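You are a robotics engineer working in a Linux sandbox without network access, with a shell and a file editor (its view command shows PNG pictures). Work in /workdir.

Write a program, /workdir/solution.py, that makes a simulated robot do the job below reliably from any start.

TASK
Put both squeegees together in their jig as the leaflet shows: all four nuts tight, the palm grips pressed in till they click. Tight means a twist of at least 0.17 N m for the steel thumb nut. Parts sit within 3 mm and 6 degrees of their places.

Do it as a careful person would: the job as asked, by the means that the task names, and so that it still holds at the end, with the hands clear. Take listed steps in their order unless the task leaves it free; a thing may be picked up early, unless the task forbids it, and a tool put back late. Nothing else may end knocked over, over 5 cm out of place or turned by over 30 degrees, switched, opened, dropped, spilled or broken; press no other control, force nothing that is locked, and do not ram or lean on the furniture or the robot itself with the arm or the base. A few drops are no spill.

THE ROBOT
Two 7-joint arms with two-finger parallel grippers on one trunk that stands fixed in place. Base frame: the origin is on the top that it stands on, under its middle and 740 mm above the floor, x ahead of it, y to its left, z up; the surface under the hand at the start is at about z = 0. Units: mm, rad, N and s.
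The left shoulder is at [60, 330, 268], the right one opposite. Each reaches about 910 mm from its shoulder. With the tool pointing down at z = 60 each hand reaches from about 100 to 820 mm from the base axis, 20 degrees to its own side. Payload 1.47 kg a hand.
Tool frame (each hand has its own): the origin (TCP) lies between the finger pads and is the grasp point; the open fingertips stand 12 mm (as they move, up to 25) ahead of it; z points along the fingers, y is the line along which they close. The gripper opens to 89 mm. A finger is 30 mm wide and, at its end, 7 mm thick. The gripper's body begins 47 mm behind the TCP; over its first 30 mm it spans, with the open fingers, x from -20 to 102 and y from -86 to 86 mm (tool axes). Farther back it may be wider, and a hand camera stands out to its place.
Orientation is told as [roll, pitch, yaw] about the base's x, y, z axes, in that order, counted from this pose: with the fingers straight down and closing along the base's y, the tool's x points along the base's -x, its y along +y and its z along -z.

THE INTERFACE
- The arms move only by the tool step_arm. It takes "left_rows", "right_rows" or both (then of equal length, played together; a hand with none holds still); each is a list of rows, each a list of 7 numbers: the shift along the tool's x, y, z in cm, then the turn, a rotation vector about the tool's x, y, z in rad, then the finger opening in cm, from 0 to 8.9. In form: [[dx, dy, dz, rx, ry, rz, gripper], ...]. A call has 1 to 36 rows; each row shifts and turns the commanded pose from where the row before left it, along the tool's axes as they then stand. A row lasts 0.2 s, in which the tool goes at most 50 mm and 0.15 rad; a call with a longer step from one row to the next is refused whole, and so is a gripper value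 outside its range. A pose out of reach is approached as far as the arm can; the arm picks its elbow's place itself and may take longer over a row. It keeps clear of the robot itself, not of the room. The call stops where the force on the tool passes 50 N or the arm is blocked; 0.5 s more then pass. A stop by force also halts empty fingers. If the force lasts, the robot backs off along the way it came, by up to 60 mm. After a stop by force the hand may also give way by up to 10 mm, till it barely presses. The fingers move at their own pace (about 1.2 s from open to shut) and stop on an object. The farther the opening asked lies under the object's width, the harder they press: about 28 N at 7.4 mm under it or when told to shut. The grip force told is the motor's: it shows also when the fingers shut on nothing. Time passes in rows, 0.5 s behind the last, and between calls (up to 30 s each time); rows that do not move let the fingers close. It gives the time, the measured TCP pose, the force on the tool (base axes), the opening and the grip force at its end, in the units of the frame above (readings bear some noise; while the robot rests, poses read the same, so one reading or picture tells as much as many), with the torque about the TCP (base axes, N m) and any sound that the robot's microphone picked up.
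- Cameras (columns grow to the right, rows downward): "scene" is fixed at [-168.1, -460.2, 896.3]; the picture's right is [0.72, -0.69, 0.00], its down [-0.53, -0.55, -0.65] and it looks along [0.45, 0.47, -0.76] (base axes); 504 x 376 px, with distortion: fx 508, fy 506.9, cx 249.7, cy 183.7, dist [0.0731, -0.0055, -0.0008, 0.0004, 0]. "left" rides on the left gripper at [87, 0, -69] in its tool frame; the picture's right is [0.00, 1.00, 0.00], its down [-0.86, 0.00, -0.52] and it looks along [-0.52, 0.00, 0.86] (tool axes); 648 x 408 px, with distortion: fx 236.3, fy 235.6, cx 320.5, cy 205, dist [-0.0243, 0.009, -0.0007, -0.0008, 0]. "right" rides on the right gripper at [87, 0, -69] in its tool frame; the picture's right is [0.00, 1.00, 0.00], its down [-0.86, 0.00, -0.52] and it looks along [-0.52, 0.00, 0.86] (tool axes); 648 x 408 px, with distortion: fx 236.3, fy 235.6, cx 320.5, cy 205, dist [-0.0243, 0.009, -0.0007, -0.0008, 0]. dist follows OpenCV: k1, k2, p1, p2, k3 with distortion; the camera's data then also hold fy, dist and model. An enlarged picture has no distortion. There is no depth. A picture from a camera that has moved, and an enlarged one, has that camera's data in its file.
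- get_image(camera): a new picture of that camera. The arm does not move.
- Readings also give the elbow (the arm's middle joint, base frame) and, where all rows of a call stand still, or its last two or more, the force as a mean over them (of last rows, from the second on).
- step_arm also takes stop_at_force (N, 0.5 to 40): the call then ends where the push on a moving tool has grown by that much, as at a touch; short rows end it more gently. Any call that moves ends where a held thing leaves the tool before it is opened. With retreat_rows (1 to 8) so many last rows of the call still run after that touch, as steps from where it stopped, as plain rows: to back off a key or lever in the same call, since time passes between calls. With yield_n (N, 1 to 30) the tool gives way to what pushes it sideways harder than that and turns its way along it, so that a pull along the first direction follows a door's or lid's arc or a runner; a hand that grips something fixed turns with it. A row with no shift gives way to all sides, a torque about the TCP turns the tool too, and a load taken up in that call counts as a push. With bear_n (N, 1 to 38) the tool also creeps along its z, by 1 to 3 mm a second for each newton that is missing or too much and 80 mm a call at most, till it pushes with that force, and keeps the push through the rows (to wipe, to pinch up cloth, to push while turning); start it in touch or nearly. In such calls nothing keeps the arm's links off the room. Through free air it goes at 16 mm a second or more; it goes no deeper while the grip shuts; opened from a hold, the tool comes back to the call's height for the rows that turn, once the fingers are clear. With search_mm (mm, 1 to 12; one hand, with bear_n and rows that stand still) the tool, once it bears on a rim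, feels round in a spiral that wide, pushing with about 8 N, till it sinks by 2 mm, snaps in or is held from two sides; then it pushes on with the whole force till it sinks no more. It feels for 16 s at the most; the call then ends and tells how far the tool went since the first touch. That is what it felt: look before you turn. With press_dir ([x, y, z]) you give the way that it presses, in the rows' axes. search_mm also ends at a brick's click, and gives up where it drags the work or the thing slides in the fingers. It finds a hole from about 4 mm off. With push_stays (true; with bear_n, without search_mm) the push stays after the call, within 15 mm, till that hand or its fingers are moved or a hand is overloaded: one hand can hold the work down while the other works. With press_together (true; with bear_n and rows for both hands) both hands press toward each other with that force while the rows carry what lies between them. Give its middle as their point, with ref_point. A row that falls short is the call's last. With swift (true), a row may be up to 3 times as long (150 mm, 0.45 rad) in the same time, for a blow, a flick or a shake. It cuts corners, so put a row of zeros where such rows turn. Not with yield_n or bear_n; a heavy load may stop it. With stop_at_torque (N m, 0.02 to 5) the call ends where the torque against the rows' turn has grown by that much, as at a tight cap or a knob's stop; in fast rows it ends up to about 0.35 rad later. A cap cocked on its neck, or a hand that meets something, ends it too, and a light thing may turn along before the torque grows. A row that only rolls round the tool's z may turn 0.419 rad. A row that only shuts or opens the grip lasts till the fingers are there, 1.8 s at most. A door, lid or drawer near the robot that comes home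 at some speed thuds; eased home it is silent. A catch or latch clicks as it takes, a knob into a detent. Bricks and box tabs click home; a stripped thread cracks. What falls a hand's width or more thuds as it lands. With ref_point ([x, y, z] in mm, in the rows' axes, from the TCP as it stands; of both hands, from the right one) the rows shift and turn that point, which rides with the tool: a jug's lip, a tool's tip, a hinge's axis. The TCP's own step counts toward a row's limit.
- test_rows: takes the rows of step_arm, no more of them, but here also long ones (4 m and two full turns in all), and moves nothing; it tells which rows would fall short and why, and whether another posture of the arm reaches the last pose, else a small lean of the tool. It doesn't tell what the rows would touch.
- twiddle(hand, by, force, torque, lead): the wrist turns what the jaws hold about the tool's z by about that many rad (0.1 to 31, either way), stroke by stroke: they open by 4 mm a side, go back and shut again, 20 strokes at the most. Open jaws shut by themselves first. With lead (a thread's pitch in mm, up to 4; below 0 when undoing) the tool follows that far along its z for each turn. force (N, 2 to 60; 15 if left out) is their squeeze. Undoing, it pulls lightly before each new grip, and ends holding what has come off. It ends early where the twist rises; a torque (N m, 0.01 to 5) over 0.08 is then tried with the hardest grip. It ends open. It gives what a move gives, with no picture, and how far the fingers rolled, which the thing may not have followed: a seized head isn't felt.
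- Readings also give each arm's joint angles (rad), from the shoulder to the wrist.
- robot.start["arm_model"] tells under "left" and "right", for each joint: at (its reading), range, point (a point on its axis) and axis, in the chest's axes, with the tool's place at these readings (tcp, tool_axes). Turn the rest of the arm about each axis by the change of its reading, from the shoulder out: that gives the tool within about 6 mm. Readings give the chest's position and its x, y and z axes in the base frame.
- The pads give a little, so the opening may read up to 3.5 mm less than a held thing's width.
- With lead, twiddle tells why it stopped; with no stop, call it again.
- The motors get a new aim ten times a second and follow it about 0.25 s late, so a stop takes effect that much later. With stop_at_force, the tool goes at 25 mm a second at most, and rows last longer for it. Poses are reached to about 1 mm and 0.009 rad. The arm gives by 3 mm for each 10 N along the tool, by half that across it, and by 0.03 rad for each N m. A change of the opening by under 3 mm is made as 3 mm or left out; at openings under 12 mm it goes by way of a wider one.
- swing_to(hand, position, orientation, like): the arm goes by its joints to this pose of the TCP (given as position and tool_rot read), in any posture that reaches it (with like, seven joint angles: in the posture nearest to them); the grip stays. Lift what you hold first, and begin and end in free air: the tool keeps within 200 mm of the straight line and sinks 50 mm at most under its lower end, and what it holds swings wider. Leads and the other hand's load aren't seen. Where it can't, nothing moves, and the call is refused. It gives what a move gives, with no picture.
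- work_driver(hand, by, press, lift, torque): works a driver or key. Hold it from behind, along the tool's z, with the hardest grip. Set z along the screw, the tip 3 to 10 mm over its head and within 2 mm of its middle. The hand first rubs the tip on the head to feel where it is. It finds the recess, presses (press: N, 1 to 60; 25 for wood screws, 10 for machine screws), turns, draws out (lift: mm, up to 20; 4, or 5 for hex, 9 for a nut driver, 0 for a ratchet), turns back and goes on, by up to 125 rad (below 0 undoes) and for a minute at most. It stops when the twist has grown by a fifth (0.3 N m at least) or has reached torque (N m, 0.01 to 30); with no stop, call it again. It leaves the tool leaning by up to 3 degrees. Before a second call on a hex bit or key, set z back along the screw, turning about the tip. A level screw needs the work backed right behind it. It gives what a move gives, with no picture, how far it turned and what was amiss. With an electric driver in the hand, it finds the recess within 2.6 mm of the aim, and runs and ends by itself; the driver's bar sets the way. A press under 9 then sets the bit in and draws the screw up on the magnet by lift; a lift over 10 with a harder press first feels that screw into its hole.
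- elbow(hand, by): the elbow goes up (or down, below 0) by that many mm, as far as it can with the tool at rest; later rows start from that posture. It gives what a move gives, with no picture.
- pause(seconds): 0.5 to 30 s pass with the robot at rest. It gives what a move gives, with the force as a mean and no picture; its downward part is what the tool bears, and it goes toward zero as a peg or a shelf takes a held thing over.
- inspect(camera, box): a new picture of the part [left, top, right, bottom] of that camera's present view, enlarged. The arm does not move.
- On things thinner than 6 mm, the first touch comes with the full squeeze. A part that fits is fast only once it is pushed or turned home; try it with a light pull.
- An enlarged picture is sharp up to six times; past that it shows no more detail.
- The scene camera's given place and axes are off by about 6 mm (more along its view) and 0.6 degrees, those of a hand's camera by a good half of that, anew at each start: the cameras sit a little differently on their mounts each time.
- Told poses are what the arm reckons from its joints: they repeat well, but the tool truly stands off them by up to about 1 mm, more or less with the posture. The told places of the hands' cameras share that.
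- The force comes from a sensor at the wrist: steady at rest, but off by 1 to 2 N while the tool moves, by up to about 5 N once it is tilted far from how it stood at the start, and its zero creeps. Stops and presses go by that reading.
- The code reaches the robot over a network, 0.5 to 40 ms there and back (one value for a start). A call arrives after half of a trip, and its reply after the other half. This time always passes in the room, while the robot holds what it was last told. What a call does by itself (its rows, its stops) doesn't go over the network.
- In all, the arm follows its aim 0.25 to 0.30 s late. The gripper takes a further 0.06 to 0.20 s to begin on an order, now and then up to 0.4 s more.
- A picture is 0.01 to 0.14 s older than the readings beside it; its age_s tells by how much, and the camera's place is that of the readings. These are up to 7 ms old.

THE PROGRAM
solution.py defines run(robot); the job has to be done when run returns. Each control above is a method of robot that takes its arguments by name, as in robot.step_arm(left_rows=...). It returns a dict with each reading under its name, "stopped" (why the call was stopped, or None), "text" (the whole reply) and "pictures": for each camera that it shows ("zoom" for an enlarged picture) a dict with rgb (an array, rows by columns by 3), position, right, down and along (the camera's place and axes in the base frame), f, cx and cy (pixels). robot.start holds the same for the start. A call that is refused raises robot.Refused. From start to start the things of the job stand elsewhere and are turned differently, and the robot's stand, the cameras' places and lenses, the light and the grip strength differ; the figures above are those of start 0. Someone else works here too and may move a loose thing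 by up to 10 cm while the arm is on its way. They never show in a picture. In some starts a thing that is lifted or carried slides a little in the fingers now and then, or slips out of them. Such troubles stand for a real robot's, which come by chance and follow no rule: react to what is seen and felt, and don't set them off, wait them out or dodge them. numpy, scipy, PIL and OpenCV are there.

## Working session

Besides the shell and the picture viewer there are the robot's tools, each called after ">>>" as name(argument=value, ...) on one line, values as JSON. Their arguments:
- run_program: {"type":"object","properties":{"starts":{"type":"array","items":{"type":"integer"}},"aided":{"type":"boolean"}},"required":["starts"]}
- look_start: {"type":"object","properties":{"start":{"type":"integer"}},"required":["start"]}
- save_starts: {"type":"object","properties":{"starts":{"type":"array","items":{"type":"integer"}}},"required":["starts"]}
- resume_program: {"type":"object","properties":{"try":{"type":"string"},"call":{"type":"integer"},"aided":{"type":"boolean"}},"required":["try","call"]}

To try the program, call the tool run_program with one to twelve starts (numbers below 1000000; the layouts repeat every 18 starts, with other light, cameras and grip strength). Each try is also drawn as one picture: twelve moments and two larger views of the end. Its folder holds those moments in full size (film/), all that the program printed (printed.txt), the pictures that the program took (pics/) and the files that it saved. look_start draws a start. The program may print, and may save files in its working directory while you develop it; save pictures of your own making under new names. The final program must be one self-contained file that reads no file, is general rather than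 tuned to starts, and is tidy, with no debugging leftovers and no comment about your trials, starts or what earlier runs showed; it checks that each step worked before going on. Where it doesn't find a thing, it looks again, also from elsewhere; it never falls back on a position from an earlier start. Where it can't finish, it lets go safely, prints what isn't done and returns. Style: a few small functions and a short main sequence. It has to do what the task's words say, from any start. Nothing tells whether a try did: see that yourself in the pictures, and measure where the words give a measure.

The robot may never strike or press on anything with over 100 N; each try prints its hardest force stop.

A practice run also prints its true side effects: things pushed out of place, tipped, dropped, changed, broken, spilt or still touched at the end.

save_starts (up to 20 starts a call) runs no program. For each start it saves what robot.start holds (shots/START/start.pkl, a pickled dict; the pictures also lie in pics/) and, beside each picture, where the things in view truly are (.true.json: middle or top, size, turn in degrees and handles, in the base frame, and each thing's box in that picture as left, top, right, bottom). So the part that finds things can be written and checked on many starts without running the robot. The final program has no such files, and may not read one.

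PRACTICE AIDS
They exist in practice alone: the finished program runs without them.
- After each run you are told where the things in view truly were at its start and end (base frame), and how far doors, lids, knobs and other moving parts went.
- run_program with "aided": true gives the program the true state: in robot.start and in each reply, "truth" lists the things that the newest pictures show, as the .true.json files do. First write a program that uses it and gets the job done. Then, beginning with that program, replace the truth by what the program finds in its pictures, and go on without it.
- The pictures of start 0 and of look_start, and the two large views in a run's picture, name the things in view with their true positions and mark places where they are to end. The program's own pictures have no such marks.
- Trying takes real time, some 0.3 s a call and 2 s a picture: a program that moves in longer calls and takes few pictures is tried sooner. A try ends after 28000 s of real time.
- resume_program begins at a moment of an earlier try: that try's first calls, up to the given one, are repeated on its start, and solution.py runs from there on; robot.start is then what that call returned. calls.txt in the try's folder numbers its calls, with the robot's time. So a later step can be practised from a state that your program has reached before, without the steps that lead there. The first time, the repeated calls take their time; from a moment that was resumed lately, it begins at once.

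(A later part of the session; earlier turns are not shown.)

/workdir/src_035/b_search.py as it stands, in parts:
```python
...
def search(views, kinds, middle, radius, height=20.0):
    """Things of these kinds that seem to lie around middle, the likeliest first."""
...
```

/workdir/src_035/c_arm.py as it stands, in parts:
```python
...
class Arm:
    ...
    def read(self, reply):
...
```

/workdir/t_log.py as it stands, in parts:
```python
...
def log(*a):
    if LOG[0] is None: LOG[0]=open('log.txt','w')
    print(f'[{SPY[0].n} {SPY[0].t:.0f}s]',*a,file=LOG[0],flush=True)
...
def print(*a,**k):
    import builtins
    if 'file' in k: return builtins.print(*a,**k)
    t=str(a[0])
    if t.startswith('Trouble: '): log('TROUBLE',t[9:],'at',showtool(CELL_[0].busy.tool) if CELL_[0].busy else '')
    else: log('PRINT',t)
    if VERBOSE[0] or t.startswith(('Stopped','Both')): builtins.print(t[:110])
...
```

```bash
cd /workdir && cat src/e_plan.py src/c_arm.py
```

```text
# ---------------------------------------------------------------- choosing the arm and the grasp

# tool is in the thing's frame, rest is the thing's pose when set aside. A rough hold lets it turn in the fingers.
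Hold = namedtuple("Hold", "cost tool width rest rough", defaults=(np.eye(4), False))
Place = namedtuple("Place", "cost frame tool seat")
Move = namedtuple("Move", "arm hold opening pick puts")
Slide = namedtuple("Slide", "cost arm tool shift on_top")
# Of the things that can be turned over between the pads: the turn that brings y to the line of the fingers,
# their width along it, their corners across it (half breadth, height), and the heights at which the pads may bear.
Profile = namedtuple("Profile", "frame width corners bulk")
PROFILES = {NUT: Profile(np.eye(4), 23, ((8.4, 0), (11.5, 6), (11.5, NUT_HEIGHT)), (6, NUT_HEIGHT)),
            PALM_GRIP: Profile(flat([0, 0, 0], -np.pi / 2), 80, ((13, 0), (13, 16)), (2, 14))}
FINGER_ROOM = 14.0


def pads_at(point, width, yaw, pitch, along=None):
    """The tool's pose with the pads over the point, and their lowest corner at its height.
    along is the place across the pads that meets the thing."""
    tool, tip = tool_pose([0, 0, 0], yaw, pitch), tip_reach(width)
    along = np.clip(-25 * pitch, -9, 9) if along is None else along
    offset = carry(tool, [along, 0, tip - 4])
    offset[2] = carry(tool, [-15 * np.sign(pitch), 0, tip])[2]
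    return shifted(tool, point - offset)


def at_rest(profile, slant):
    """The pose in which the profile touches the ground at this slant, with its bulk over the origin."""
    lowest = min(z * np.cos(slant) - half * np.sin(slant) for half, z in profile.corners)
    return pose([-np.mean(profile.bulk) * np.sin(slant), 0, -lowest], spin([0, slant, 0]))


def turning_hold(profile, slant, turn, yaw, pitch):
    """The best place on the pads for a thing that is taken at this slant, and set down with so much less of it."""
    tip, rest, found = tip_reach(profile.width), at_rest(profile, slant - turn), []
    for along in range(-12, 13, 3):
        tool = inv(at_rest(profile, slant)) @ pads_at([0, 0, 2.5], profile.width, yaw, pitch, along)
        bulk = carry(inv(tool), np.outer(np.linspace(*profile.bulk, 13), UP))
        on_pads = np.clip(np.minimum(15 - np.abs(bulk[:, 0]), tip - bulk[:, 2]) / 3, 0, 1).mean()
        drop = max(0, -carry(rest @ tool, [[-15, 0, tip], [15, 0, tip]])[:, 2].min())
        found.append(Hold(12 * (1 - on_pads) + drop, profile.frame @ tool, profile.width, rest @ inv(profile.frame)))
    return min(found, key=lambda hold: hold.cost)


def small_holds(thing):
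    """The ways to take a small thing aside. One that isn't upright is to be turned towards that."""
    profile, slant = PROFILES[thing.kind], slant_of(thing.frame)
    if slant < 0.6:
        return [Hold(cost, profile.frame @ pads_at([0, 0, 8 + 6 * pitch], profile.width, 0, pitch, along), profile.width)
                for cost, pitch, along in ((0, 0, 0), (1.5, -0.3, 7), (2.5, -0.5, 10), (3.5, -0.7, 13), (8, -0.7, 20))]
    found = []
    for low, yaw, turn in itertools.product((0, -0.17, -0.35, -0.52, -0.7), (0, np.pi), (min(slant - 0.36, 1.2), 0)):
        hold = turning_hold(profile, slant, turn, yaw, low if yaw else low + turn)
        found.append(hold._replace(cost=hold.cost + 5 * low ** 2 + 5 * (low + turn) ** 2 + 30 * (turn == 0)))
    rest = at_rest(profile, slant)
    return found + [Hold(45, inv(rest) @ pads_at([0, 0, 2.5], profile.width, yaw, -0.7), profile.width, rest, True)
                    for yaw in np.radians(range(0, 360, 15)) if thing.kind is NUT]


def plate_holds(thing):
    """The ways to take a plate aside that leans or is hemmed in: by both its edges, or by the faces of the upper one."""
    (length, width, height), found = thing.kind.size, []
    outline = np.mgrid[0:0:1j, -width / 2:width / 2:49j, 0:height:2j].reshape(3, -1).T
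    for roll in (0, 0.3, 0.55, 1.0, 1.3, np.pi / 2):
        for axes in spin([roll, 0, 0]), spin([-roll, 0, 0]):
            _, across, up = (outline @ axes).T
            pinch = roll > 0.8
            tips = up.max() - 0.4 * width if pinch else up.min() + 0.33 * height * np.cos(roll)
            low, high = across[up > tips].min(), across[up > tips].max()
            rest = pose(UP * 24 * np.sin(roll), spin(turn_of(axes) * (0.6 * pinch / max(roll, 0.1) - 1)))
            for x, yaw in itertools.product((0, -0.25 * length, 0.25 * length, 18 - length / 2, length / 2 - 18), (0, np.pi)):
                tool = pose(axes=axes) @ pads_at([x, (low + high) / 2, tips], high - low, yaw, 0)
                lean = slant_of(thing.frame @ tool @ pose(axes=FINGERS_DOWN))
                cost = abs(x) / 25 + 2 * pinch + 4 * abs(np.sin(2 * roll)) + 6 * lean ** 2
                found += [Hold(cost, tool, high - low, rest, True)] * int(lean < 0.75)
    return found


def other_holds(thing):
    return small_holds(thing) if thing.kind.small else plate_holds(thing) if thing.kind in PLATES else []


def exact_holds(thing):
    """The ways to take a thing so that it can go straight into its seat."""
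    y, height, width = thing.kind.hold
    places = [(0, 0, 0)] if thing.kind is NUT else itertools.product((0, -22, 22), (0, np.pi), (0, -0.35, 0.35))
    return [Hold(abs(x) / 20 + 10 * abs(pitch), pads_at([x, y, height], width, yaw, pitch), width)
            for x, yaw, pitch in places if slant_of(thing.frame) < 0.6]


def stands(frame):
    """Whether a nut at this pose can be taken alike from all sides."""
    return not -0.99 < frame[2, 2] < 0.85


def equals(kind, frame):
    """The poses that differ from this one only by a turn that the thing doesn't show."""
    count = 12 if kind is NUT and stands(frame) else 2 if kind.reversible else 1
    return [frame @ flat([0, 0, 0], 2 * np.pi * k / count) for k in range(count)]


def shelves(cell, kind, rest):
    """The places at which a thing can be set aside in this pose, for a change of grasp."""
    spots = [frame @ pose([x, 0, 0]) for frame in cell.clearings for x in ((-85, 85) if kind.small else (0,))]
    free = [spot for spot in spots
            if all(np.linalg.norm(guess.middle() - spot[:3, 3]) > 55 for guess in cell.guesses if guess.score > 0.7)]
    return [(spot @ flat([0, 0, 0], turn) @ rest, 0, None)
            for spot in free for turn in np.radians(range(0, 360, 30 if kind.small else 180))]


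def likeness(tool, other):
    """2 for nearly the same pose, 1 where it differs only by a turn about the fingers' length, else 0."""
    alike = np.linalg.norm(tool[:3, 3] - other[:3, 3]) < 12 and tool[:3, 2] @ other[:3, 2] > 0.99
    return alike * (1 + (tool[:3, 0] @ other[:3, 0] > 0.99))


def has_room(cell, balls, tool):
    over_table = carry(tool, balls[:, :3])[:, 2] - 1.1 * balls[:, 3]
    return over_table.min() > -1.5 and gap(balls, tool, cell.leaflet + cell.assembly) > 0.5


def foot_gap(cell, balls, tool):
    """The least distance between the hand, without the wrist, and the arms' feet."""
    middles = carry(tool, balls[:-1, :3])[:, :2]
    return min((np.linalg.norm(middles - arm.shoulder, axis=1) - balls[:-1, 3]).min() for arm in cell.arms) - FOOT


def ranked(cell, arm, hold, opening, places):
    """The places (a pose, a height above it, and a seat) at which the hand has room with this hold, the best first."""
    balls, found = hand_balls(opening), []
    for frame, height, seat in places:
        tool = shifted(frame @ hold.tool, UP * height)
        cost = arm.effort(tool)
        if cost < np.inf and all(has_room(cell, balls, shifted(tool, UP * lift)) for lift in (0, 8, 16)):
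            near = [guess for guess in cell.guesses if guess.score > 0.6
                    and np.linalg.norm(guess.middle() - tool[:3, 3]) < 250]
            cost += 0.5 * max(0, 10 - gap(balls, tool, near)) + 0.7 * max(0, 5 - gap(balls, tool, cell.assembly))
            cost += 0.2 * max(0, 15 - gap(balls, tool, cell.leaflet)) + 0.3 * max(0, 10 - foot_gap(cell, balls, tool))
            cost += 4 * sum(likeness(tool, bad) for bad in cell.bad_grasps)
            found.append(Place(cost, frame, tool, seat))
    return sorted(found, key=lambda place: place.cost)


def best_move(cell, thing, choices, limit):
    """The easiest move of the thing that an arm can make, or None. choices gives for each hold
    the places to which it may go; limit is the most that the pick may cost."""
    options, sources = [], [(frame, 0, None) for frame in equals(thing.kind, thing.frame)]
    for arm, (hold, places), room in itertools.product(cell.arms, choices, (FINGER_ROOM, 7)):
        opening = min(89, hold.width + room)
        picks = [pick for pick in ranked(cell, arm, hold, opening, sources) if pick.cost < limit]
        puts = ranked(cell, arm, hold, min(89, hold.width + FINGER_ROOM), places) if picks else []
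        for pick in picks[:3] if puts else []:
            cost = hold.cost + pick.cost + puts[0].cost + 0.3 * (arm is not cell.busy) + 3 * (room < FINGER_ROOM)
            options.append((cost, Move(arm, hold, opening, pick, puts)))
    for _, move in sorted(options, key=lambda option: option[0]):
        if cell.way(move.arm, move.pick.tool) and any(cell.way(move.arm, put.tool) for put in move.puts[:6]):
            return move
    return None


def plan(cell, thing, seats):
    """A move that takes the thing to one of the seats, or else to a place where it lies handier, or None."""
    kind = thing.kind
    if kind is NUT and stands(thing.frame):     # one of its grasps is to lie straight towards the nearer arm's foot
        x, y, _ = min((thing.middle() - [*arm.shoulder, 0] for arm in cell.arms), key=np.linalg.norm) @ thing.frame[:3, :3]
        thing.frame = thing.frame @ flat([0, 0, 0], np.arctan2(y, x))
    places = [(frame, seat.entry, seat) for seat in seats for frame in equals(kind, seat.frame())]
    direct = [(hold, places) for hold in exact_holds(thing)]
    aside = [(hold, shelves(cell, kind, hold.rest)) for hold in other_holds(thing)]
    moves = (best_move(cell, thing, choices, limit) for limit in (7, 14) for choices in (direct, aside))
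    return next(filter(None, moves), None)


def free_shifts(cell, thing):
    """The shifts in which nothing known blocks the thing, each with how well it brings that into the open."""
    kind, half, jig = thing.kind, thing.kind.size / 2, cell.assembly[0]
    skin = carry(thing.frame, UP * half[2] + (kind.shape.edges[::2, :3] - UP * half[2]) * (1 - 1.5 / half)) + UP
    holds = (exact_holds(thing) + other_holds(thing))[::1 + (kind is not NUT)]
    fingers = [(hand_balls(hold.width + FINGER_ROOM), frame @ hold.tool)
               for frame in equals(kind, thing.frame)[:6] for hold in sorted(holds, key=lambda hold: hold.cost)[:12]]
    inside = lambda shift: sum((part.kind.shape.distance(carry(inv(part.frame), skin + shift)) == 0).sum()
                               for part in cell.leaflet + cell.assembly)
    touching = inside(0)
    for angle in heading(thing.frame) + np.radians(range(0, 360, 30)):
        shifts = np.outer(range(4, 101, 4), spin(UP * angle)[:, 0])
        for shift in list(itertools.takewhile(lambda shift: inside(shift) < touching + 3, shifts))[6::6]:
            room = max([min(8, gap(balls, shifted(tool, shift), cell.assembly)) for balls, tool in fingers], default=0)
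            yield shift, room + 0.03 * shift @ unit(thing.middle() - jig.middle()) - 0.04 * np.linalg.norm(shift)


def slides(cell, thing):
    """The ways to slide a thing with shut fingers, from behind it or with their tips on its top, the best first."""
    reach = lambda way: np.min(thing.kind.size / 2 / (np.abs(way @ thing.frame[:3, :3]) + 1e-6))
    middle, balls, found = thing.middle(), hand_balls(0), []
    for (shift, merit), turn in itertools.product(free_shifts(cell, thing), np.arange(4) * np.pi / 2):
        way, yaw = unit(shift), heading(thing.frame) + turn
        behind = middle - way * (reach(way) + np.abs(way @ spin(UP * yaw)) @ [15, 7, 0] + 4)
        for tips, on_top in (behind - UP * 1.5, False), (behind + UP * 2, False), (middle + UP * reach(UP), True):
            tool = tool_pose(tips + UP * tip_reach(0), yaw)
            worn = sum(np.linalg.norm(at - middle) < 10 and old.on_top == on_top and unit(old.shift) @ way > 0.7
                       for at, old in cell.slid)
            if all(has_room(cell, balls, shifted(tool, shift * k / 4)) for k in range(5)):
                found += [Slide(arm.effort(tool) + 8 * worn + 5 * on_top * slant_of(thing.frame) - merit,
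                                arm, tool, shift, on_top) for arm in cell.arms if arm.effort(tool) < np.inf]
    return sorted(found, key=lambda slide: slide.cost)


# ---------------------------------------------------------------- arms

WRIST = -247.0          # where the wrist bends, along the tool's z
TRAVEL_HEIGHT = 108.0   # of the TCP
FREE_HEIGHT = 72.0      # above which there are no parts
FOOT = 76.0             # the radius that a hand has to keep from each arm's first axis


class Trouble(Exception):
    """A step did not work out."""


def tip_reach(opening):
    """How far the fingertips stand ahead of the TCP."""
    return np.sqrt(55.0 ** 2 - (opening / 2 - 9) ** 2) - 29.8


def hand_balls(opening):
    """Balls (x, y, z, radius) that stand for the fingers, the hand, its camera and the wrist."""
    tip, half = tip_reach(opening), opening / 2
    finger = [(x, half + y, tip - z, 0) for x in (-15, -5, 5, 15) for y in (1, 7) for z in (0, 10)]
    finger += [(0, half + 6, tip - 32, 14), (0, half + 32, -48, 22)]
    hand = [(0, 0, -95, 56), (55, 0, -95, 26), (90, 0, -85, 26), (0, 0, -170, 45), (0, 0, WRIST, 124)]
    return np.array([*finger, *np.multiply(finger, [1, -1, 1, 1]), *hand])


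class Arm:
    """One arm. aim is its commanded pose, tool the measured one, load the thing that it holds,
    in the tool's frame, and hold the way in which it took that."""

    def __init__(self, robot, side):
        self.robot, self.side = robot, side
        self.sign = 1 if side == "left" else -1
        self.shoulder = np.array(robot.start["arm_model"][side]["point"][0][:2])
        self.clicked = False
        self.read(robot.start)
        self.aim, self.opening, self.load, self.hold = self.tool, 89.0, None, None
        self.lens = robot.start["pictures"][side]
        self.mount = inv(self.tool) @ camera_frame(self.lens)
        self.rest = tool_pose([220, self.sign * 600, 330], np.pi)

    def read(self, reply):
        axes = Rotation.from_euler("xyz", reply[f"{self.side}_tool_rot"]).as_matrix() @ FINGERS_DOWN
        self.tool = pose(reply[f"{self.side}_position"], axes)
        self.width = reply[f"{self.side}_width"]
        self.joints, self.elbow = reply[f"{self.side}_joint angles"], reply[f"{self.side}_elbow"]
        sounds = reply.get("text", "").partition("heard")[2].partition("\n")[0]
        self.clicked |= "snap" in sounds or "click" in sounds
        return reply

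    def rows(self, poses, step, turn):
        """The rows that lead from the present aim through the poses."""
        poses = path([self.aim, *poses], step, turn)
        steps = [inv(here) @ goal for here, goal in zip(poses, poses[1:])]
        return [np.r_[step[:3, 3] / 10, turn_of(step), self.opening / 10].tolist() for step in steps]

    def still(self, count=1):
        return [[0.0] * 6 + [self.opening / 10]] * count

    def send(self, rows, **options):
        """Plays the rows, and tells why they were stopped, if they were."""
        stopped = self.read(self.robot.step_arm(**{f"{self.side}_rows": rows}, **options))["stopped"]
        if self.load and not self.holds():
            self.aim = self.tool
            raise Trouble(f"the {self.load.kind.name} slipped out of the fingers")
        return stopped

    def holds(self):
        return (4 if self.hold.rough else self.hold.width - 4) < self.width < self.hold.width + 4 + 4 * self.hold.rough

    def move(self, *poses):
        """Goes through the poses in free air. Once at rest, the reading corrects the known aim."""
        rows = self.rows(poses, 45, 0.14) + self.still(3)
        for first in range(0, len(rows), 36):
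            stopped = self.send(rows[first:first + 36])
            if stopped:
                self.aim = self.tool
                raise Trouble(f"the {self.side} arm was stopped: {stopped}")
        miss = pose_change(poses[-1], self.tool)
        far_off = np.linalg.norm(miss[:3]) > 2 or np.linalg.norm(miss[3:]) > 0.015
        self.aim = nudged(poses[-1], miss * (1 if far_off else np.repeat([0.7, 0.5], 3)))

    def home_in(self, goal):
        """Goes to goal as exactly as the joints allow."""
        for _ in range(4):
            self.move(goal)
            miss = pose_change(goal, self.tool)
            if np.linalg.norm(miss[:2]) < 0.4 and abs(miss[5]) < 0.006:
                return
        if np.linalg.norm(miss[:3]) > 2.5:
            raise Trouble(f"the {self.side} arm falls short of its goal")

    def lower_to(self, height, step=2.0, way_up=UP):
        """Goes down to this height, or till it touches. Tells whether it touched."""
        goal = shifted(self.aim, way_up * (height - self.aim[2, 3]))
        rows = self.rows([goal], max(step, (self.aim[2, 3] - height) / 32), 1)
        touched = bool(self.send(rows + self.still(2), stop_at_force=5))
        if not touched and self.tool[2, 3] > height + 3:
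            self.aim = self.tool
            raise Trouble(f"the {self.side} arm does not get down far enough")
        self.aim = shifted(goal, way_up * (self.tool[2, 3] - height)) if touched else goal
        return touched

    def ease_elbow(self):
        """Swings a sharply bent elbow aside, so that the hand can go down close to the shoulder, and raises
        it again afterwards, since the first joint would run out of range with it."""
        bend, swivel = self.joints[3], abs(self.joints[2])
        cramped = bend > 3.05 and self.elbow[2] > 420 and self.tool[2, 3] < TRAVEL_HEIGHT + 4
        if cramped or 2.3 < bend < 2.95 and swivel > 0.7:
            try:
                self.read(self.robot.elbow(hand=self.side, by=-90 if cramped else 100))
            except self.robot.Refused as refusal:
                print(f"The {self.side} elbow stays where it is: {refusal}")

    def way_up(self, tool):
        """The shift for each mm of height above this pose: straight up or, beside the arm's foot, outward too."""
        outward = np.r_[tool[:2, 3] - self.shoulder, 0]
        return UP + unit(outward) * (np.linalg.norm(outward) < 120)

    def above(self, tool, height):
        return shifted(tool, height * self.way_up(tool))

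    def raised(self, tool):
        """This pose, lifted till the hand and its load pass over all parts."""
        lowest = carry(tool, self.load.corners(25 * self.hold.rough))[:, 2].min() if self.load else np.inf
        return self.above(tool, max(0, TRAVEL_HEIGHT - tool[2, 3], FREE_HEIGHT - lowest))

    def rise(self):
        """Lifts the hand over all parts: straight up or, where the robot itself is in the way, aslant."""
        home = unit(self.easy_pose(0)[:3, 3] - self.aim[:3, 3]) * [1, 1, 0]
        for reach, turn in [(0, 0), *itertools.product((50, 100), (0, -0.8, 0.8, -1.6, 1.6))]:
            goal = self.raised(shifted(self.aim, reach * spin(UP * turn) @ home))
            if goal[2, 3] > self.aim[2, 3] + 3 and (reach == 0 or self.reaches([goal])):
                self.move(goal)

    def press(self, force, rows, **options):
        """Bears straight down through the rows."""
        self.send(rows, bear_n=force, press_dir=(-self.aim[2, :3]).tolist(), **options)
        self.aim = pose(self.tool[:3, 3], self.aim[:3, :3])

    def sweep(self, shift, bearing):
        """Goes sideways, bearing down or else till it meets resistance."""
        rows = self.rows([shifted(self.aim, shift)], 3.5, 1) + self.still(2)
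        if bearing:
            return self.press(7, self.still(2) + rows)
        self.send(rows, stop_at_force=9)
        self.aim = self.tool
        self.move(shifted(self.aim, -2 * unit(shift)))

    def twist(self, by, torque):
        """Screws on what stands between the fingers. Returns the robot's report of why it stopped."""
        stopped = self.read(self.robot.twiddle(hand=self.side, by=by, lead=1.0, torque=torque))["stopped"]
        self.aim, self.opening = self.tool, self.width
        return stopped or ""

    def grip(self, opening):
        if min(opening, 89) != self.opening:
            self.opening = float(min(opening, 89))
            self.send(self.still())

    def let_go(self, thing):
        """Opens the fingers, and notes where the thing that they held is left."""
        thing.frame, thing.score, self.load = self.tool @ self.load.frame, LEFT_THERE, None
        self.grip(self.hold.width + 7 + 10 * self.hold.rough)

    def yaw(self):
        return lean_and_yaw(self.aim[:3, :3] @ FINGERS_DOWN)[1]

    def bearing(self, point):
        x, y = point[:2] - self.shoulder
        return np.arctan2(y, x)

    def outward(self, tool):
        """The yaw at which the camera is on the far side of the hand, when it stands at this pose."""
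        return self.bearing(carry(tool, [0, 0, -150])) + np.pi

    def wrist_turn(self, tool):
        """About the angle of the last joint at this pose."""
        return wrap(lean_and_yaw(tool[:3, :3] @ FINGERS_DOWN)[1] - self.outward(tool))

    def effort(self, tool):
        """How awkward this pose is for the arm: infinite where it is surely out of reach."""
        radius, apart = np.linalg.norm(carry(tool, [0, 0, WRIST])[:2] - self.shoulder * [[1, 1], [1, -1]], axis=1)
        strain = ((radius - 410) / 210) ** 4 + (max(0, 250 - radius) / 30) ** 2 + (max(0, 240 - apart) / 15) ** 2
        return strain + (self.wrist_turn(tool) / 2) ** 2 if 165 < radius < 725 and apart > 145 else np.inf

    def around(self, bearing, radius, z):
        return np.r_[self.shoulder + radius * np.array([np.cos(bearing), np.sin(bearing)]), z]

    def easy_pose(self, bearing):
        """A pose at which all joints are far from their limits."""
        return tool_pose(self.around(bearing, 340, TRAVEL_HEIGHT), bearing + np.pi)

    def routes(self, start, goal):
        """Ways from start to goal that skirt the arm's own base and keep the wrist in its range:
        straight ones, round ones, and some that stay near the robot."""
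        joint, turn = self.sign * self.joints[6], self.wrist_turn(goal)
        turns = [turn] + [turn - np.sign(turn) * 2 * np.pi] * int(abs(turn) > 2.4)
        ends = start[:3, 3], goal[:3, 3]
        bearings, radii = [self.bearing(at) for at in ends], [np.linalg.norm(at[:2] - self.shoulder) for at in ends]
        leans = [spin(-UP * bearing) @ lean_and_yaw(frame[:3, :3] @ FINGERS_DOWN)[0]
                 for frame, bearing in zip((start, goal), bearings)]
        for style, turn in itertools.product(("straight", "round", "near"), turns):
            yaws = self.outward(start) + joint + wrap(self.wrist_turn(start) - joint), self.outward(goal) + turn
            count = int(max(np.linalg.norm(ends[1] - ends[0]) / 130, np.ptp(yaws) / 0.8, np.ptp(bearings) / 0.5)) + 1
            poses = []
            for share in np.arange(1, count) / count:
                mix = lambda a, b: a + (b - a) * share
                x, y, z = np.minimum(mix(*ends), [340 if style == "near" else np.inf, np.inf, np.inf])
                bearing = self.bearing(np.array([x, y]))
                radius = max(np.linalg.norm([x, y] - self.shoulder), min(260, mix(*radii) + 60))
                if style == "round":
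                    bearing, radius = mix(*bearings), mix(*radii)
                axes = spin(spin(UP * bearing) @ mix(*leans)) @ spin(UP * mix(*yaws)) @ FINGERS_DOWN
                poses.append(pose(self.around(bearing, radius, z), axes))
            yield [start, *poses, goal]

    def reaches(self, poses):
        try:
            reply = self.robot.test_rows(**{f"{self.side}_rows": self.rows(poses, 1000, 1.5)})
        except self.robot.Refused:
            return False
        return "fall short" not in reply["text"]

    def balls(self):
        """Balls that stand for the hand and what it holds, in the tool's frame."""
        if not self.load:
            return hand_balls(self.width)
        return np.vstack([hand_balls(self.width), np.c_[self.load.corners(), np.zeros(8)]])

    def stance(self, point, distance, turn, pitch):
        """The pose from which the camera sees the point at this distance, clear of the fingers."""
        tool = tool_pose([0, 0, 0], self.bearing(point) + np.pi + turn, pitch)
        sight = self.mount[:3, 3] + distance * np.array([-np.sin(0.3), 0, np.cos(0.3)])
        return shifted(tool, point - carry(tool, sight))

    def view(self, points=None):
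        """An enlarged picture from the hand's camera that takes in these points."""
        whole = np.array(self.lens["rgb"].shape[1::-1])
        middle, share = whole * [0.5, 0.33], 0.33
        if points is not None:
            local = carry(inv(self.tool @ self.mount), points)
            pixels = local[:, :2] / np.maximum(local[:, 2:], 1) * self.lens["f"] + [self.lens["cx"], self.lens["cy"]]
            low, high = np.clip([pixels.min(0), pixels.max(0)], 0, whole)
            middle, share = (low + high) / 2, max(((high - low) / whole).max() / 2, 1 / 12)
        middle = np.clip(middle, share * whole, (1 - share) * whole)
        box = np.rint([*(middle - share * whole), *(middle + share * whole)]).astype(int).tolist()
        picture = self.robot.inspect(camera=self.side, box=box)["pictures"]["zoom"]
        view = View(picture, self.tool @ self.mount, [(finger_shape(self.width), self.tool)])
        if self.load:
            self.watch_load(view)
            view.screens.append((self.load.kind.shape, self.tool @ self.load.frame))
        return view

    def watch_load(self, view):
        """Finds in the view how the load sits between the fingers, in which it may have slid."""
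        shape, frame, axes = self.load.kind.shape, self.tool @ self.load.frame, self.tool[:3, :3]
        kept = fit(shape, frame, [view], 2, (2, 1.0, 0.5, 0.001, 0.004, 0.004), axes=axes)
        slid = fit(shape, frame, [view], 8, (6, 1.0, 4, 0.001, 0.15, 0.004), axes=axes)
        frame, self.load.score = slid if slid[1] > kept[1] + 0.05 else kept
        self.load.frame = inv(self.tool) @ frame
```

```bash
cd /workdir && cat > ns.py <<'E'
import glob,re,sys
import numpy as np
rows=[]
for f in sorted(glob.glob('runs/0[23]*/log.txt')):
    if int(f[5:8])<20: continue
    L=open(f).read().split('\n'); kind=None; cur=[]
    for i,l in enumerate(L):
        if 'FIND' in l: kind=l.split('FIND ')[1]
        if kind=='thumb nut' and 'sight ' in l and 'load sc' in l:
            blk=[]
            for m in L[i+1:i+14]:
                if 'sight ' in m or 'FIND' in m: break
                blk.append(m)
            low=[re.search(r'part vs seat \[([^\]]*)\]',m) for m in blk if 'lowered' in m]
            prs=[re.search(r'part vs seat \[([^\]]*)\]',m) for m in blk if 'pressed' in m]
            tw=[m for m in blk if 'twiddle' in m]
            srch=[m.split('|')[1][:110] for m in blk if 'search_mm' in m]
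            if low and low[0]:
                rows.append((f[5:-8],np.array(low[0].group(1).split(),float),np.array(prs[0].group(1).split(),float) if prs and prs[0] else None,tw[0].split('|')[1][:70] if tw else None,srch))
print(len(rows))
z=np.array([r[1][2] for r in rows]); print(np.histogram(z,np.arange(3,12.1,0.5)))
for r in rows:
    if r[2] is not None or r[1][2]>6.5 or r[3] is None or 'nothing' in r[3]: print(r)
E
python ns.py; awk '/^\[(4[89][0-9]|5[0-9][0-9]) /' runs/035_start735/log.txt | cut -c1-200 | head -50
```

```text
217
(array([ 0,  0,  0,  1, 19, 60, 57, 15,  5,  4, 18, 11, 11,  0,  0,  1,  0,
        0]), array([ 3. ,  3.5,  4. ,  4.5,  5. ,  5.5,  6. ,  6.5,  7. ,  7.5,  8. ,
        8.5,  9. ,  9.5, 10. , 10.5, 11. , 11.5, 12. ]))
('020_start360', array([0.4, 0.4, 8.2]), array([ 0.9, -0.5,  3.6]), ' fingers rolled: 19.024 / strokes: 7', [' the right went: [-1.4, 0.1, -1.5] / stopped in row 5 (right hand): SANK'])
('020_start362', array([-0.2, -0.1,  6.8]), None, ' fingers rolled: 17.977 / strokes: 7', [])
('020_start362', array([-0.4,  0.2,  7.6]), None, ' fingers rolled: 18.5 / strokes: 7', [])
('020_start363', array([0. , 0.1, 8.1]), array([1.2, 0.6, 4.3]), ' fingers rolled: 18.151 / strokes: 7', [' the right went: [-1.3, -1.3, -0.7] / stopped in row 5 (right hand): SANK'])
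('020_start365', array([-0.2, -0.3,  6.8]), None, ' fingers rolled: 19.024 / strokes: 7', [])
('020_start371', array([0.5, 0.2, 7.8]), array([1.8, 0.1, 4.2]), ' fingers rolled: 18.5 / strokes: 7', [' the right went: [-1.7, -1.2, -0.4] / stopped in row 5 (right hand): SANK'])
('020_start372', array([-0.5,  0.1,  9.1]), array([-0.5,  1.6,  5.4]), ' fingers rolled: 19.024 / strokes: 7', [' the left went: [0.3, -1.2, -0.4] / stopped in row 5 (left hand): SANK'])
('020_start372', array([-0.3, -0.3,  8.4]), array([-0. ,  1.4,  5.2]), ' fingers rolled: 19.548 / strokes: 7', [' the left went: [-0.5, -1.8, -0.4] / stopped in row 5 (left hand): SANK'])
('023_start0', array([ 0.3, -0.1,  5.9]), None, None, [])
('023_start0', array([-1.6, -0.1, 14.1]), array([-5.9,  2.2, 14.2]), None, [' the left went: [-0.2, -4.3, 0.5]'])
('023_start1', array([0.4, 0.2, 5.4]), None, None, [])
('023_start1', array([-0.3,  0.2,  5.8]), None, None, [])
('023_start10', array([0. , 0.4, 6.4]), None, None, [])
('023_start10', array([-0.2, -0.3,  6.5]), None, None, [])
('023_start13', array([-0.1,  0.4,  9. ]), array([2. , 2. , 5.7]), None, [' the left went: [-2.8, 1.0, 0.0] / stopped in row 5 (left hand): SANK'])
('023_start15', array([-0.3, -0. ,  8.9]), array([1.7, 2.3, 6.1]), None, [' the left went: [-3.3, 0.7, 0.3] / stopped in row 5 (left hand): SANK'])
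('023_start15', array([0.2, 0.5, 8.2]), array([0.6, 0.8, 4.4]), None, [' the left went: [-1.9, 0.2, -0.7] / stopped in row 5 (left hand): SANK'])
('023_start15', array([0.1, 0.4, 5.8]), None, None, [])
('023_start15', array([ 0. , -0.1,  6. ]), None, None, [])
('023_start16', array([-1.7, -0. , 14.1]), array([ 4.9,  7.9, 14.3]), None, [' the left went: [-7.1, -8.3, 0.3]'])
('023_start16', array([-0.2,  0.3, 19.3]), array([ 5.8,  7.9, 19.8]), None, [' the left went: [-6.5, -8.0, 0.7]'])
('023_start16', array([-0.2,  0.2, 20. ]), array([ 1.5, -1.2, 19.3]), None, [' the left went: [-1.2, 1.1, -0.5]'])
('023_start16', array([-1.3, -0.2, 13.7]), array([ 0.1, -0.4, 14.2]), None, [' the left went: [-1.8, 0.4, 0.2]'])
('023_start16', array([-0.8, -0.1, 20.6]), array([-5. ,  0.9, 20.7]), None, [' the left went: [4.1, -1.2, 0.0]'])
('023_start16', array([161. , 405. , -26.6]), None, None, [])
('023_start16', array([-1.8,  0.2, 13. ]), array([-1.6,  0.3, 12.9]), None, [' the left went: [-0.2, 0.0, 0.0]'])
('023_start16', array([161.1, 406.7, -35.7]), None, None, [])
('023_start3', array([-0.4, -0.4, 13.2]), array([-2.1, -0.7,  8.8]), None, [' the right went: [1.3, 1.6, -4.4] / stopped in row 5 (right hand): SANK'])
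('023_start3', array([-0.6,  0.3, 17.8]), array([-1.1, -1. , 13.3]), None, [' the right went: [-0.8, 1.7, -4.6] / stopped in row 5 (right hand): SANK'])
('023_start3', array([-0.6, -0.4, 17.5]), array([-1. ,  0.7, 12.9]), None, [' the right went: [0.1, -0.6, -4.7] / stopped in row 5 (right hand): SANK'])
('023_start3', array([-0.2, -0.3, 13.3]), array([-1.2,  1.3,  7.9]), None, [' the right went: [1.5, -1.0, -5.4]'])
('023_start3', array([0.5, 0.2, 9. ]), array([-0.3, -0.1,  8.5]), None, [' the right went: [1.1, 1.1, -0.4] / stopped in row 5 (right hand): SANK'])
('023_start3', array([ 0.7, -0.3,  5. ]), None, None, [])
('023_start4', array([0.1, 0.7, 5.8]), None, None, [])
('023_start4', array([-0.1, -0. ,  6.7]), None, None, [])
('023_start4', array([-0.1,  0.6,  5.5]), None, None, [])
('023_start4', array([0.3, 0.2, 7.3]), None, None, [])
('023_start6', array([ 0.7, -0.1,  5.9]), None, None, [])
('023_start6', array([0.2, 0.2, 5.8]), None, None, [])
('023_start7', array([ 0.5, -0.1,  6.1]), None, None, [])
('023_start7', array([0.1, 0.1, 5.3]), None, None, [])
('023_start8', array([0.3, 0.1, 5.8]), None, None, [])
('023_start8', array([ 0.3, -0.4,  8. ]), array([-0.5, -1.6,  5.8]), None, [' the right went: [-1.3, 1.0, -3.5] / stopped in row 5 (right hand): SANK'])
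('023_start8', array([-1. , -0.2,  7.5]), None, None, [])
('023_start8', array([-0.8, -0.1,  8.6]), array([ 1.2, -0.3,  3.8]), None, [' the right went: [-2.9, -0.6, -4.6] / stopped in row 5 (right hand): SANK'])
('026_start541', array([ 0.1, -0.1,  6.6]), None, ' fingers rolled: 18.326 / strokes: 7', [])
('026_start541', array([-0.4,  0.1, 12.8]), array([-1.7,  0. ,  8.3]), ' fingers rolled: 18.675 / strokes: 7', [' the left went: [1.0, 0.3, -4.5] / stopped in row 5 (left hand): SANK'])
('026_start544', array([-0.3, -0.5,  6.9]), None, ' fingers rolled: 18.85 / strokes: 7', [])
('026_start548', array([-0.5, -0.2,  8.2]), array([1.5, 0.4, 3.8]), ' fingers rolled: 18.85 / strokes: 7', [' the left went: [-1.6, 2.4, -4.2] / stopped in row 5 (left hand): SANK'])
('026_start550', array([-0.1,  0.1,  9. ]), array([ 0.6, -1.9,  6. ]), ' fingers rolled: 19.373 / strokes: 7', [' the right went: [-2.4, 0.4, 0.1] / stopped in row 5 (right hand): SANK'])
('026_start553', array([0. , 0.1, 8.4]), array([ 1.1, -0.3,  4.2]), ' fingers rolled: 18.326 / strokes: 7', [' the right went: [-0.9, -1.5, -0.7] / stopped in row 5 (right hand): SANK'])
('026_start553', array([0.1, 0.1, 8. ]), array([1.4, 0.1, 4.7]), ' fingers rolled: 18.326 / strokes: 7', [' the right went: [-1.7, -1.2, -0.1] / stopped in row 5 (right hand): SANK'])
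('026_start553', array([0.3, 0.1, 8.6]), array([1.5, 1.9, 5. ]), ' fingers rolled: 18.5 / strokes: 7', [' the left went: [-2.8, -0.1, -3.4] / stopped in row 5 (left hand): SANK'])
('026_start556', array([-0.5,  0.5,  8.3]), array([0.5, 0.9, 5. ]), ' fingers rolled: 19.024 / strokes: 7', [' the left went: [-1.3, -0.4, -0.3] / stopped in row 5 (left hand): SANK'])
('026_start557', array([-0.2, -0.1,  7.3]), None, ' fingers rolled: 18.326 / strokes: 7', [])
('029_start1', array([ 0.1, -0.3,  6.9]), None, None, [])
('029_start1', array([ 0.2, -0.3,  6.3]), None, None, [])
('029_start1', array([-0.2, -0.2,  6. ]), None, None, [])
('029_start1', array([ 0.4, -0.2,  5.5]), None, None, [])
('029_start11', array([0.3, 0.3, 8.7]), array([1.3, 0.5, 4.6]), None, [' the right went: [-2.0, -1.1, -3.8] / stopped in row 5 (right hand): SANK'])
('029_start11', array([0. , 0.5, 6.6]), None, None, [])
('029_start11', array([0.3, 0.1, 5.3]), None, None, [])
('029_start11', array([0., 0., 6.]), None, None, [])
('029_start13', array([0.1, 0.5, 6.1]), None, None, [])
('029_start13', array([-0.1, -0.1,  6.7]), None, None, [])
('029_start14', array([-0.6, -0. ,  9. ]), array([1.6, 0.7, 4. ]), None, [' the right went: [-1.4, -3.1, -4.8] / stopped in row 5 (right hand): SANK'])
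('029_start14', array([ 0. , -0. ,  8.4]), array([1.7, 0.3, 4.4]), None, [' the right went: [-1.3, -1.3, -0.5] / stopped in row 5 (right hand): SANK'])
('029_start14', array([-0. ,  0.4,  9.3]), array([1.6, 2.7, 5.8]), None, [' the left went: [-2.7, -0.4, 0.2] / stopped in row 5 (left hand): SANK'])
('029_start15', array([-0.1, -0. ,  6.2]), None, None, [])
('029_start15', array([0. , 0.3, 5.7]), None, None, [])
('029_start15', array([-0.1, -0.3,  5.8]), None, None, [])
('029_start15', array([0.1, 0.1, 5.5]), None, None, [])
('029_start17', array([-0.4, -0.3,  8.2]), array([-0.9, -1.2,  7.8]), None, [' the right went: [-0.6, 0.7, -0.3] / stopped in row 5 (right hand): SANK'])
('029_start17', array([ 0.2, -0.2,  9.2]), array([1. , 0.3, 4.2]), None, [' the right went: [-0.3, -0.7, -4.9]'])
('029_start17', array([-0.7,  0.3,  5.8]), None, None, [])
('029_start17', array([0.4, 0. , 5.7]), None, None, [])
('029_start2', array([0.3, 0.2, 6.1]), None, None, [])
('029_start2', array([ 0.3, -0.1,  6.8]), None, None, [])
('029_start2', array([-0.5, -0.3,  9.2]), array([1.8, 1.3, 3.5]), None, [' the left went: [-3.2, 1.6, -5.6]'])
('029_start2', array([-0.2, -0.3,  7.3]), None, None, [])
('029_start4', array([-0.3, -0.1,  8.4]), array([ 0.2, -0.1,  4.6]), None, [' the right went: [-1.6, -0.6, -3.7]'])
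('029_start4', array([-0.3, -0.2,  8.7]), array([ 0.9, -0.6,  4.8]), None, [' the right went: [-1.5, -1.7, -3.4] / stopped in row 5 (right hand): SANK'])
('029_start4', array([0.5, 0.1, 5.4]), None, None, [])
('029_start4', array([-0.5, -0.3,  5.9]), None, None, [])
('029_start6', array([ 0.1, -0.2,  5.3]), None, None, [])
('029_start6', array([ 0.3, -0.1,  5.2]), None, None, [])
('029_start6', array([0.8, 0.3, 5.9]), None, None, [])
('029_start6', array([ 0.4, -0.3,  5.3]), None, None, [])
('029_start7', array([0.1, 0.3, 5.3]), None, None, [])
('029_start7', array([0.1, 0.5, 6.2]), None, None, [])
('029_start7', array([ 0.1, -0.1,  5.8]), None, None, [])
('029_start7', array([-0.2,  0.2,  8.8]), array([0.5, 0.5, 4.8]), None, [' the right went: [0.1, -1.2, -0.1] / stopped in row 5 (right hand): SANK'])
('029_start8', array([ 0.3, -0. ,  6. ]), None, None, [])
('029_start8', array([0.1, 0.4, 5.9]), None, None, [])
('029_start8', array([ 0.2, -0.2,  6.6]), None, None, [])
('029_start9', array([0.2, 0.2, 8. ]), array([0.8, 0.9, 4.5]), None, [' the right went: [-0.5, -2.0, -0.8] / stopped in row 5 (right hand): SANK'])
('029_start9', array([-0.4,  0. ,  8.7]), array([0.8, 1.2, 4. ]), None, [' the left went: [-1.3, 0.5, -1.6]'])
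('029_start9', array([0.3, 0.2, 5.8]), None, None, [])
('029_start9', array([-0. , -0.2,  5.8]), None, None, [])
('032_start13', array([-0.1, -0.5,  6.2]), None, None, [])
('032_start13', array([0.3, 0.8, 5.6]), None, None, [])
('032_start13', array([0.3, 0.1, 6. ]), None, None, [])
('032_start13', array([0.2, 0.5, 5.9]), None, None, [])
('035_start721', array([-0.1,  0.5,  8.3]), array([1.1, 1. , 4.5]), ' fingers rolled: 18.675 / strokes: 7', [' the left went: [-1.0, -0.7, -0.2] / stopped in row 5 (left hand): SANK'])
('035_start721', array([-0.1, -0.9,  9.1]), array([0.4, 0.7, 5.2]), ' fingers rolled: 19.199 / strokes: 7', [' the left went: [-1.1, -0.5, -3.2] / stopped in row 5 (left hand): SANK'])
('035_start722', array([-0.1,  0. ,  8.3]), array([0.7, 1. , 4.8]), ' fingers rolled: 18.85 / strokes: 7', [' the left went: [-1.6, 0.6, -0.5] / stopped in row 5 (left hand): SANK'])
('035_start722', array([ 0.2, -0.1,  9.4]), array([-2.4,  0.5, -8.1]), ' fingers rolled: 17.471 / strokes: 8', [' the right went: [2.0, 1.0, -14.0]'])
('035_start722', array([0.1, 0.5, 7.2]), None, ' fingers rolled: 19.199 / strokes: 7', [])
('035_start723', array([-0.8,  0.1,  8.9]), array([ 1.5, -0.6,  4.2]), ' fingers rolled: 18.5 / strokes: 7', [' the right went: [-2.1, -0.7, -4.5] / stopped in row 5 (right hand): SANK'])
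('035_start724', array([ 0.5, -0.4,  7.4]), None, ' fingers rolled: 19.199 / strokes: 7', [])
('035_start724', array([ 0.3, -0.3,  6.7]), None, ' fingers rolled: 18.326 / strokes: 7', [])
('035_start727', array([-0.8,  0.2,  8.3]), array([ 1.6, -1.3,  3.9]), ' fingers rolled: 18.326 / strokes: 7', [' the right went: [-2.7, 0.6, -4.4] / stopped in row 5 (right hand): SANK'])
('035_start727', array([-0.4,  1.1,  8.8]), array([ 0.4, -1.7,  4.9]), ' fingers rolled: 19.199 / strokes: 7', [' the right went: [-2.9, 0.2, -3.1] / stopped in row 5 (right hand): SANK'])
('035_start727', array([ 0.2, -0.3,  8.7]), array([ 0.8, -0. ,  4.9]), ' fingers rolled: 18.326 / strokes: 7', [' the left went: [-1.7, 1.0, -1.0] / stopped in row 5 (left hand): SANK'])
('035_start727', array([-0.2, -0.3,  6.9]), None, ' fingers rolled: 19.199 / strokes: 7', [])
('035_start728', array([0. , 0. , 7.8]), array([0.8, 0.6, 4.3]), ' head pan, tilt: [-0.244, 1.138] / fingers rolled: 18.5 / strokes: 7', [' the right went: [-0.4, -1.7, -0.4] / head pan, tilt: [-0.244, 1.138] / stopped in row 5 (right hand): SANK'])
('035_start728', array([0.3, 0. , 8.1]), array([ 0.9, -0.1,  4.7]), ' head pan, tilt: [-0.244, 1.138] / fingers rolled: 18.85 / strokes: 7', [' the left went: [0.3, 1.3, -0.2] / head pan, tilt: [-0.244, 1.138] / stopped in row 5 (left hand): SANK'])
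('035_start731', array([ 0.1, -0.2,  8.8]), array([-0.7, -1.1,  8.6]), ' fingers rolled: 18.5 / strokes: 7', [' the right went: [-0.4, 1.1, -0.3] / stopped in row 5 (right hand): SANK'])
('035_start731', array([-0.3,  0.1, 10.8]), array([ 0.1, -0.2,  5.6]), ' fingers rolled: 18.151 / strokes: 7', [' the right went: [-0.7, -0.4, -4.9]'])
('035_start731', array([0.8, 0.7, 6.9]), None, ' fingers rolled: 0.0 / strokes: 0 / stopped: the jaws are shut, and ho', [])
('035_start733', array([-0.4,  0.1,  9.3]), array([1.1, 0.1, 5.2]), ' fingers rolled: 19.199 / strokes: 7', [' the left went: [-1.5, 1.4, -0.8] / stopped in row 5 (left hand): SANK'])
('035_start735', array([-0.5, -0.2, 12.1]), array([ 0. , -2.1,  7.9]), ' fingers rolled: 18.326 / strokes: 7', [' the right went: [-1.9, 0.9, -4.3] / stopped in row 5 (right hand): SANK'])
('035_start735', array([-0.4,  0. ,  8.3]), array([-0. , -0.1,  7.2]), ' fingers rolled: 18.326 / strokes: 7', [' the left went: [-1.5, 0.8, -1.2] / stopped in row 5 (left hand): SANK'])
[480 699s]    lowered True over goal 14.3 z 41.0
[482 702s] FIND thumb nut
[487 707s] examine thumb nut [ 341. -451.   17.] 2.0 right -> [ 341.2 -450.8    7.9] y-81.7 sc 0.91 
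[489 707s]  plan right open 37 cost 0.0+0.1+0.0 from [ 341.2 -450.8   41.5] y156.8 to [ 366.5 -130.8   83.2] y-150.0 seat calls 2
[492 712s]      ~ elbow {'hand': 'right', 'by': 100} [0.255, -0.375, -0.719, 2.791] [0.2, -381.1, 555.0]
[494 713s]   last look [-0.2  0.7  0. ]r[ 0.  0. -0.] sc 0.85
[501 725s]   picked: w 23.6 hold off [ 0.4 -0.2 -0.6]r[ 0.1 -0.1 -0.1]
[508 731s]   sight [ 1.8 -0.   0.1]r[ 0.  -0.   0.3] sc 0.63 load sc 0.79
[513 736s]    lowered True over goal 15.1 part vs seat [-0.5 -0.2 12.1]r[0.1 0.1 0. ]
[514 746s]      ~ step_arm {'bear_n': 10, 'search_mm': 4} | the right went: [-1.9, 0.9, -4.3] / stopped in row 5 (right hand): SANK
[514 746s]    pressed by [-1.4  1.1 -4.2] part vs seat [ 0.  -2.1  7.9]r[-0.3  0.3  0.2]
[519 813s]      ~ twiddle {'by': 31} | fingers rolled: 18.326 / strokes: 7
[519 813s]    twisted [ 0.5  0.2 -3.6] [ 366.4 -130.6   77.7]
[520 873s]      ~ twiddle {'by': 31} | fingers rolled: 15.708 / strokes: 6
[520 873s]    twisted [-0.5  0.4 -2.4] [ 365.9 -130.2   75.3]
[521 906s]      ~ twiddle {'by': 31} | fingers rolled: 3.63 / strokes: 4 / stopped: TORQUE
[521 906s]    twisted [ 0.  -0.2 -0.8] [ 365.9 -130.4   74.5]
[522 918s]      ~ twiddle {'by': 3} | fingers rolled: 0.017 / strokes: 2 / stopped: TORQUE
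[522 918s]    twisted [-0.1  0.4 -0.2] [ 365.8 -130.    74.3]
[528 923s]   check False [-2.4 -1.3  2. ]r[-0.2 -0.  -0.3] sc 0.79 
[528 923s] TROUBLE the thumb nut is not fast in its place at [ 372.6 -192.3  163. ] y-147.2
[533 928s] examine jig [320. -70.  11.] 2.0 right -> [326.6 -80.4   5.5] y0.1 lean[-1.9 -0. ] sc 0.54 
[533 928s]   follow jig [0. 0. 0.]r[ 0. -0.  0.]
[533 928s] FIND thumb nut
[538 945s] examine thumb nut [ 366. -131.   57.] 2.0 right -> [ 365.9 -130.8   42.3] y90.9 sc 0.72 
[543 952s]   base corrected [-1.  -0.4  0.1]r[ 0.  -0.  -0.5] part [119.4   0.    2.4]r[  -0.    -0.  -178.8] False
[543 952s]   base corrected [-1.  -0.4  0.1]r[ 0.  -0.  -0.5] part [-0.6  0.   2.4]r[  -0.    -0.  -178.8] True
[548 970s]      ~ twiddle {'by': 31} | fingers rolled: 0.017 / strokes: 2 / stopped: TORQUE
[548 970s]    twisted [ 0.1  0.1 -0.2] [ 365.7 -130.8   75.6]
[549 982s]      ~ twiddle {'by': 3} | fingers rolled: 0.017 / strokes: 2 / stopped: TORQUE
[549 982s]    twisted [ 0.   0.2 -0.2] [ 365.7 -130.6   75.4]
[555 988s]   check True [-1.2 -0.2  2.1]r[-0.2 -0.1  0.7] sc 0.79 
[555 988s] FIND thumb nut
[560 997s]      ~ elbow {'hand': 'left', 'by': 100} [-0.333, -0.532, -0.234, 2.806] [-42.9, 307.0, 546.0]
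[563 999s] examine thumb nut [160. 370.  16.] 0.86 left -> [163.9 366.6   8.6] y9.5 sc 0.83 
[565 999s]  plan left open 37 cost 2.5+1.0+0.0 from [165.2 367.1  42.8] y-160.6 lean[-9.5 27. ] to [339.4 311.   48. ] y180.0 lean[ 0.  28.6] ASIDE calls 2
[569 1004s]   last look [ 0.2 -0.3  0. ]r[0. 0. 0.] sc 0.87
[575 1016s]   picked: w 22.8 hold off [-0.6 -0.6  0.6]r[-0.1 -0.2 -0. ]
[579 1023s]    lowered True over goal 15.0 part vs seat [-195.1 -398.5  -31.2]r[  0.    0.1 -29.6]
[581 1025s] FIND thumb nut
[586 1029s] examine thumb nut [338. 311.  18.] 2.0 left -> [336.3 310.9   8.1] y21.4 sc 0.89 
[588 1029s]  plan left open 37 cost 0.0+0.2+0.0 from [336.3 310.9  41.8] y176.0 to [244.4 -28.5  85.7] y120.1 seat calls 2
[592 1035s]   last look [-0.1  0.3  0. ]r[ 0.  0. -0.] sc 0.84
[599 1048s]   picked: w 22.8 hold off [ 0.5 -0.2 -1.1]r[ 0.2  0.2 -0.1]
```

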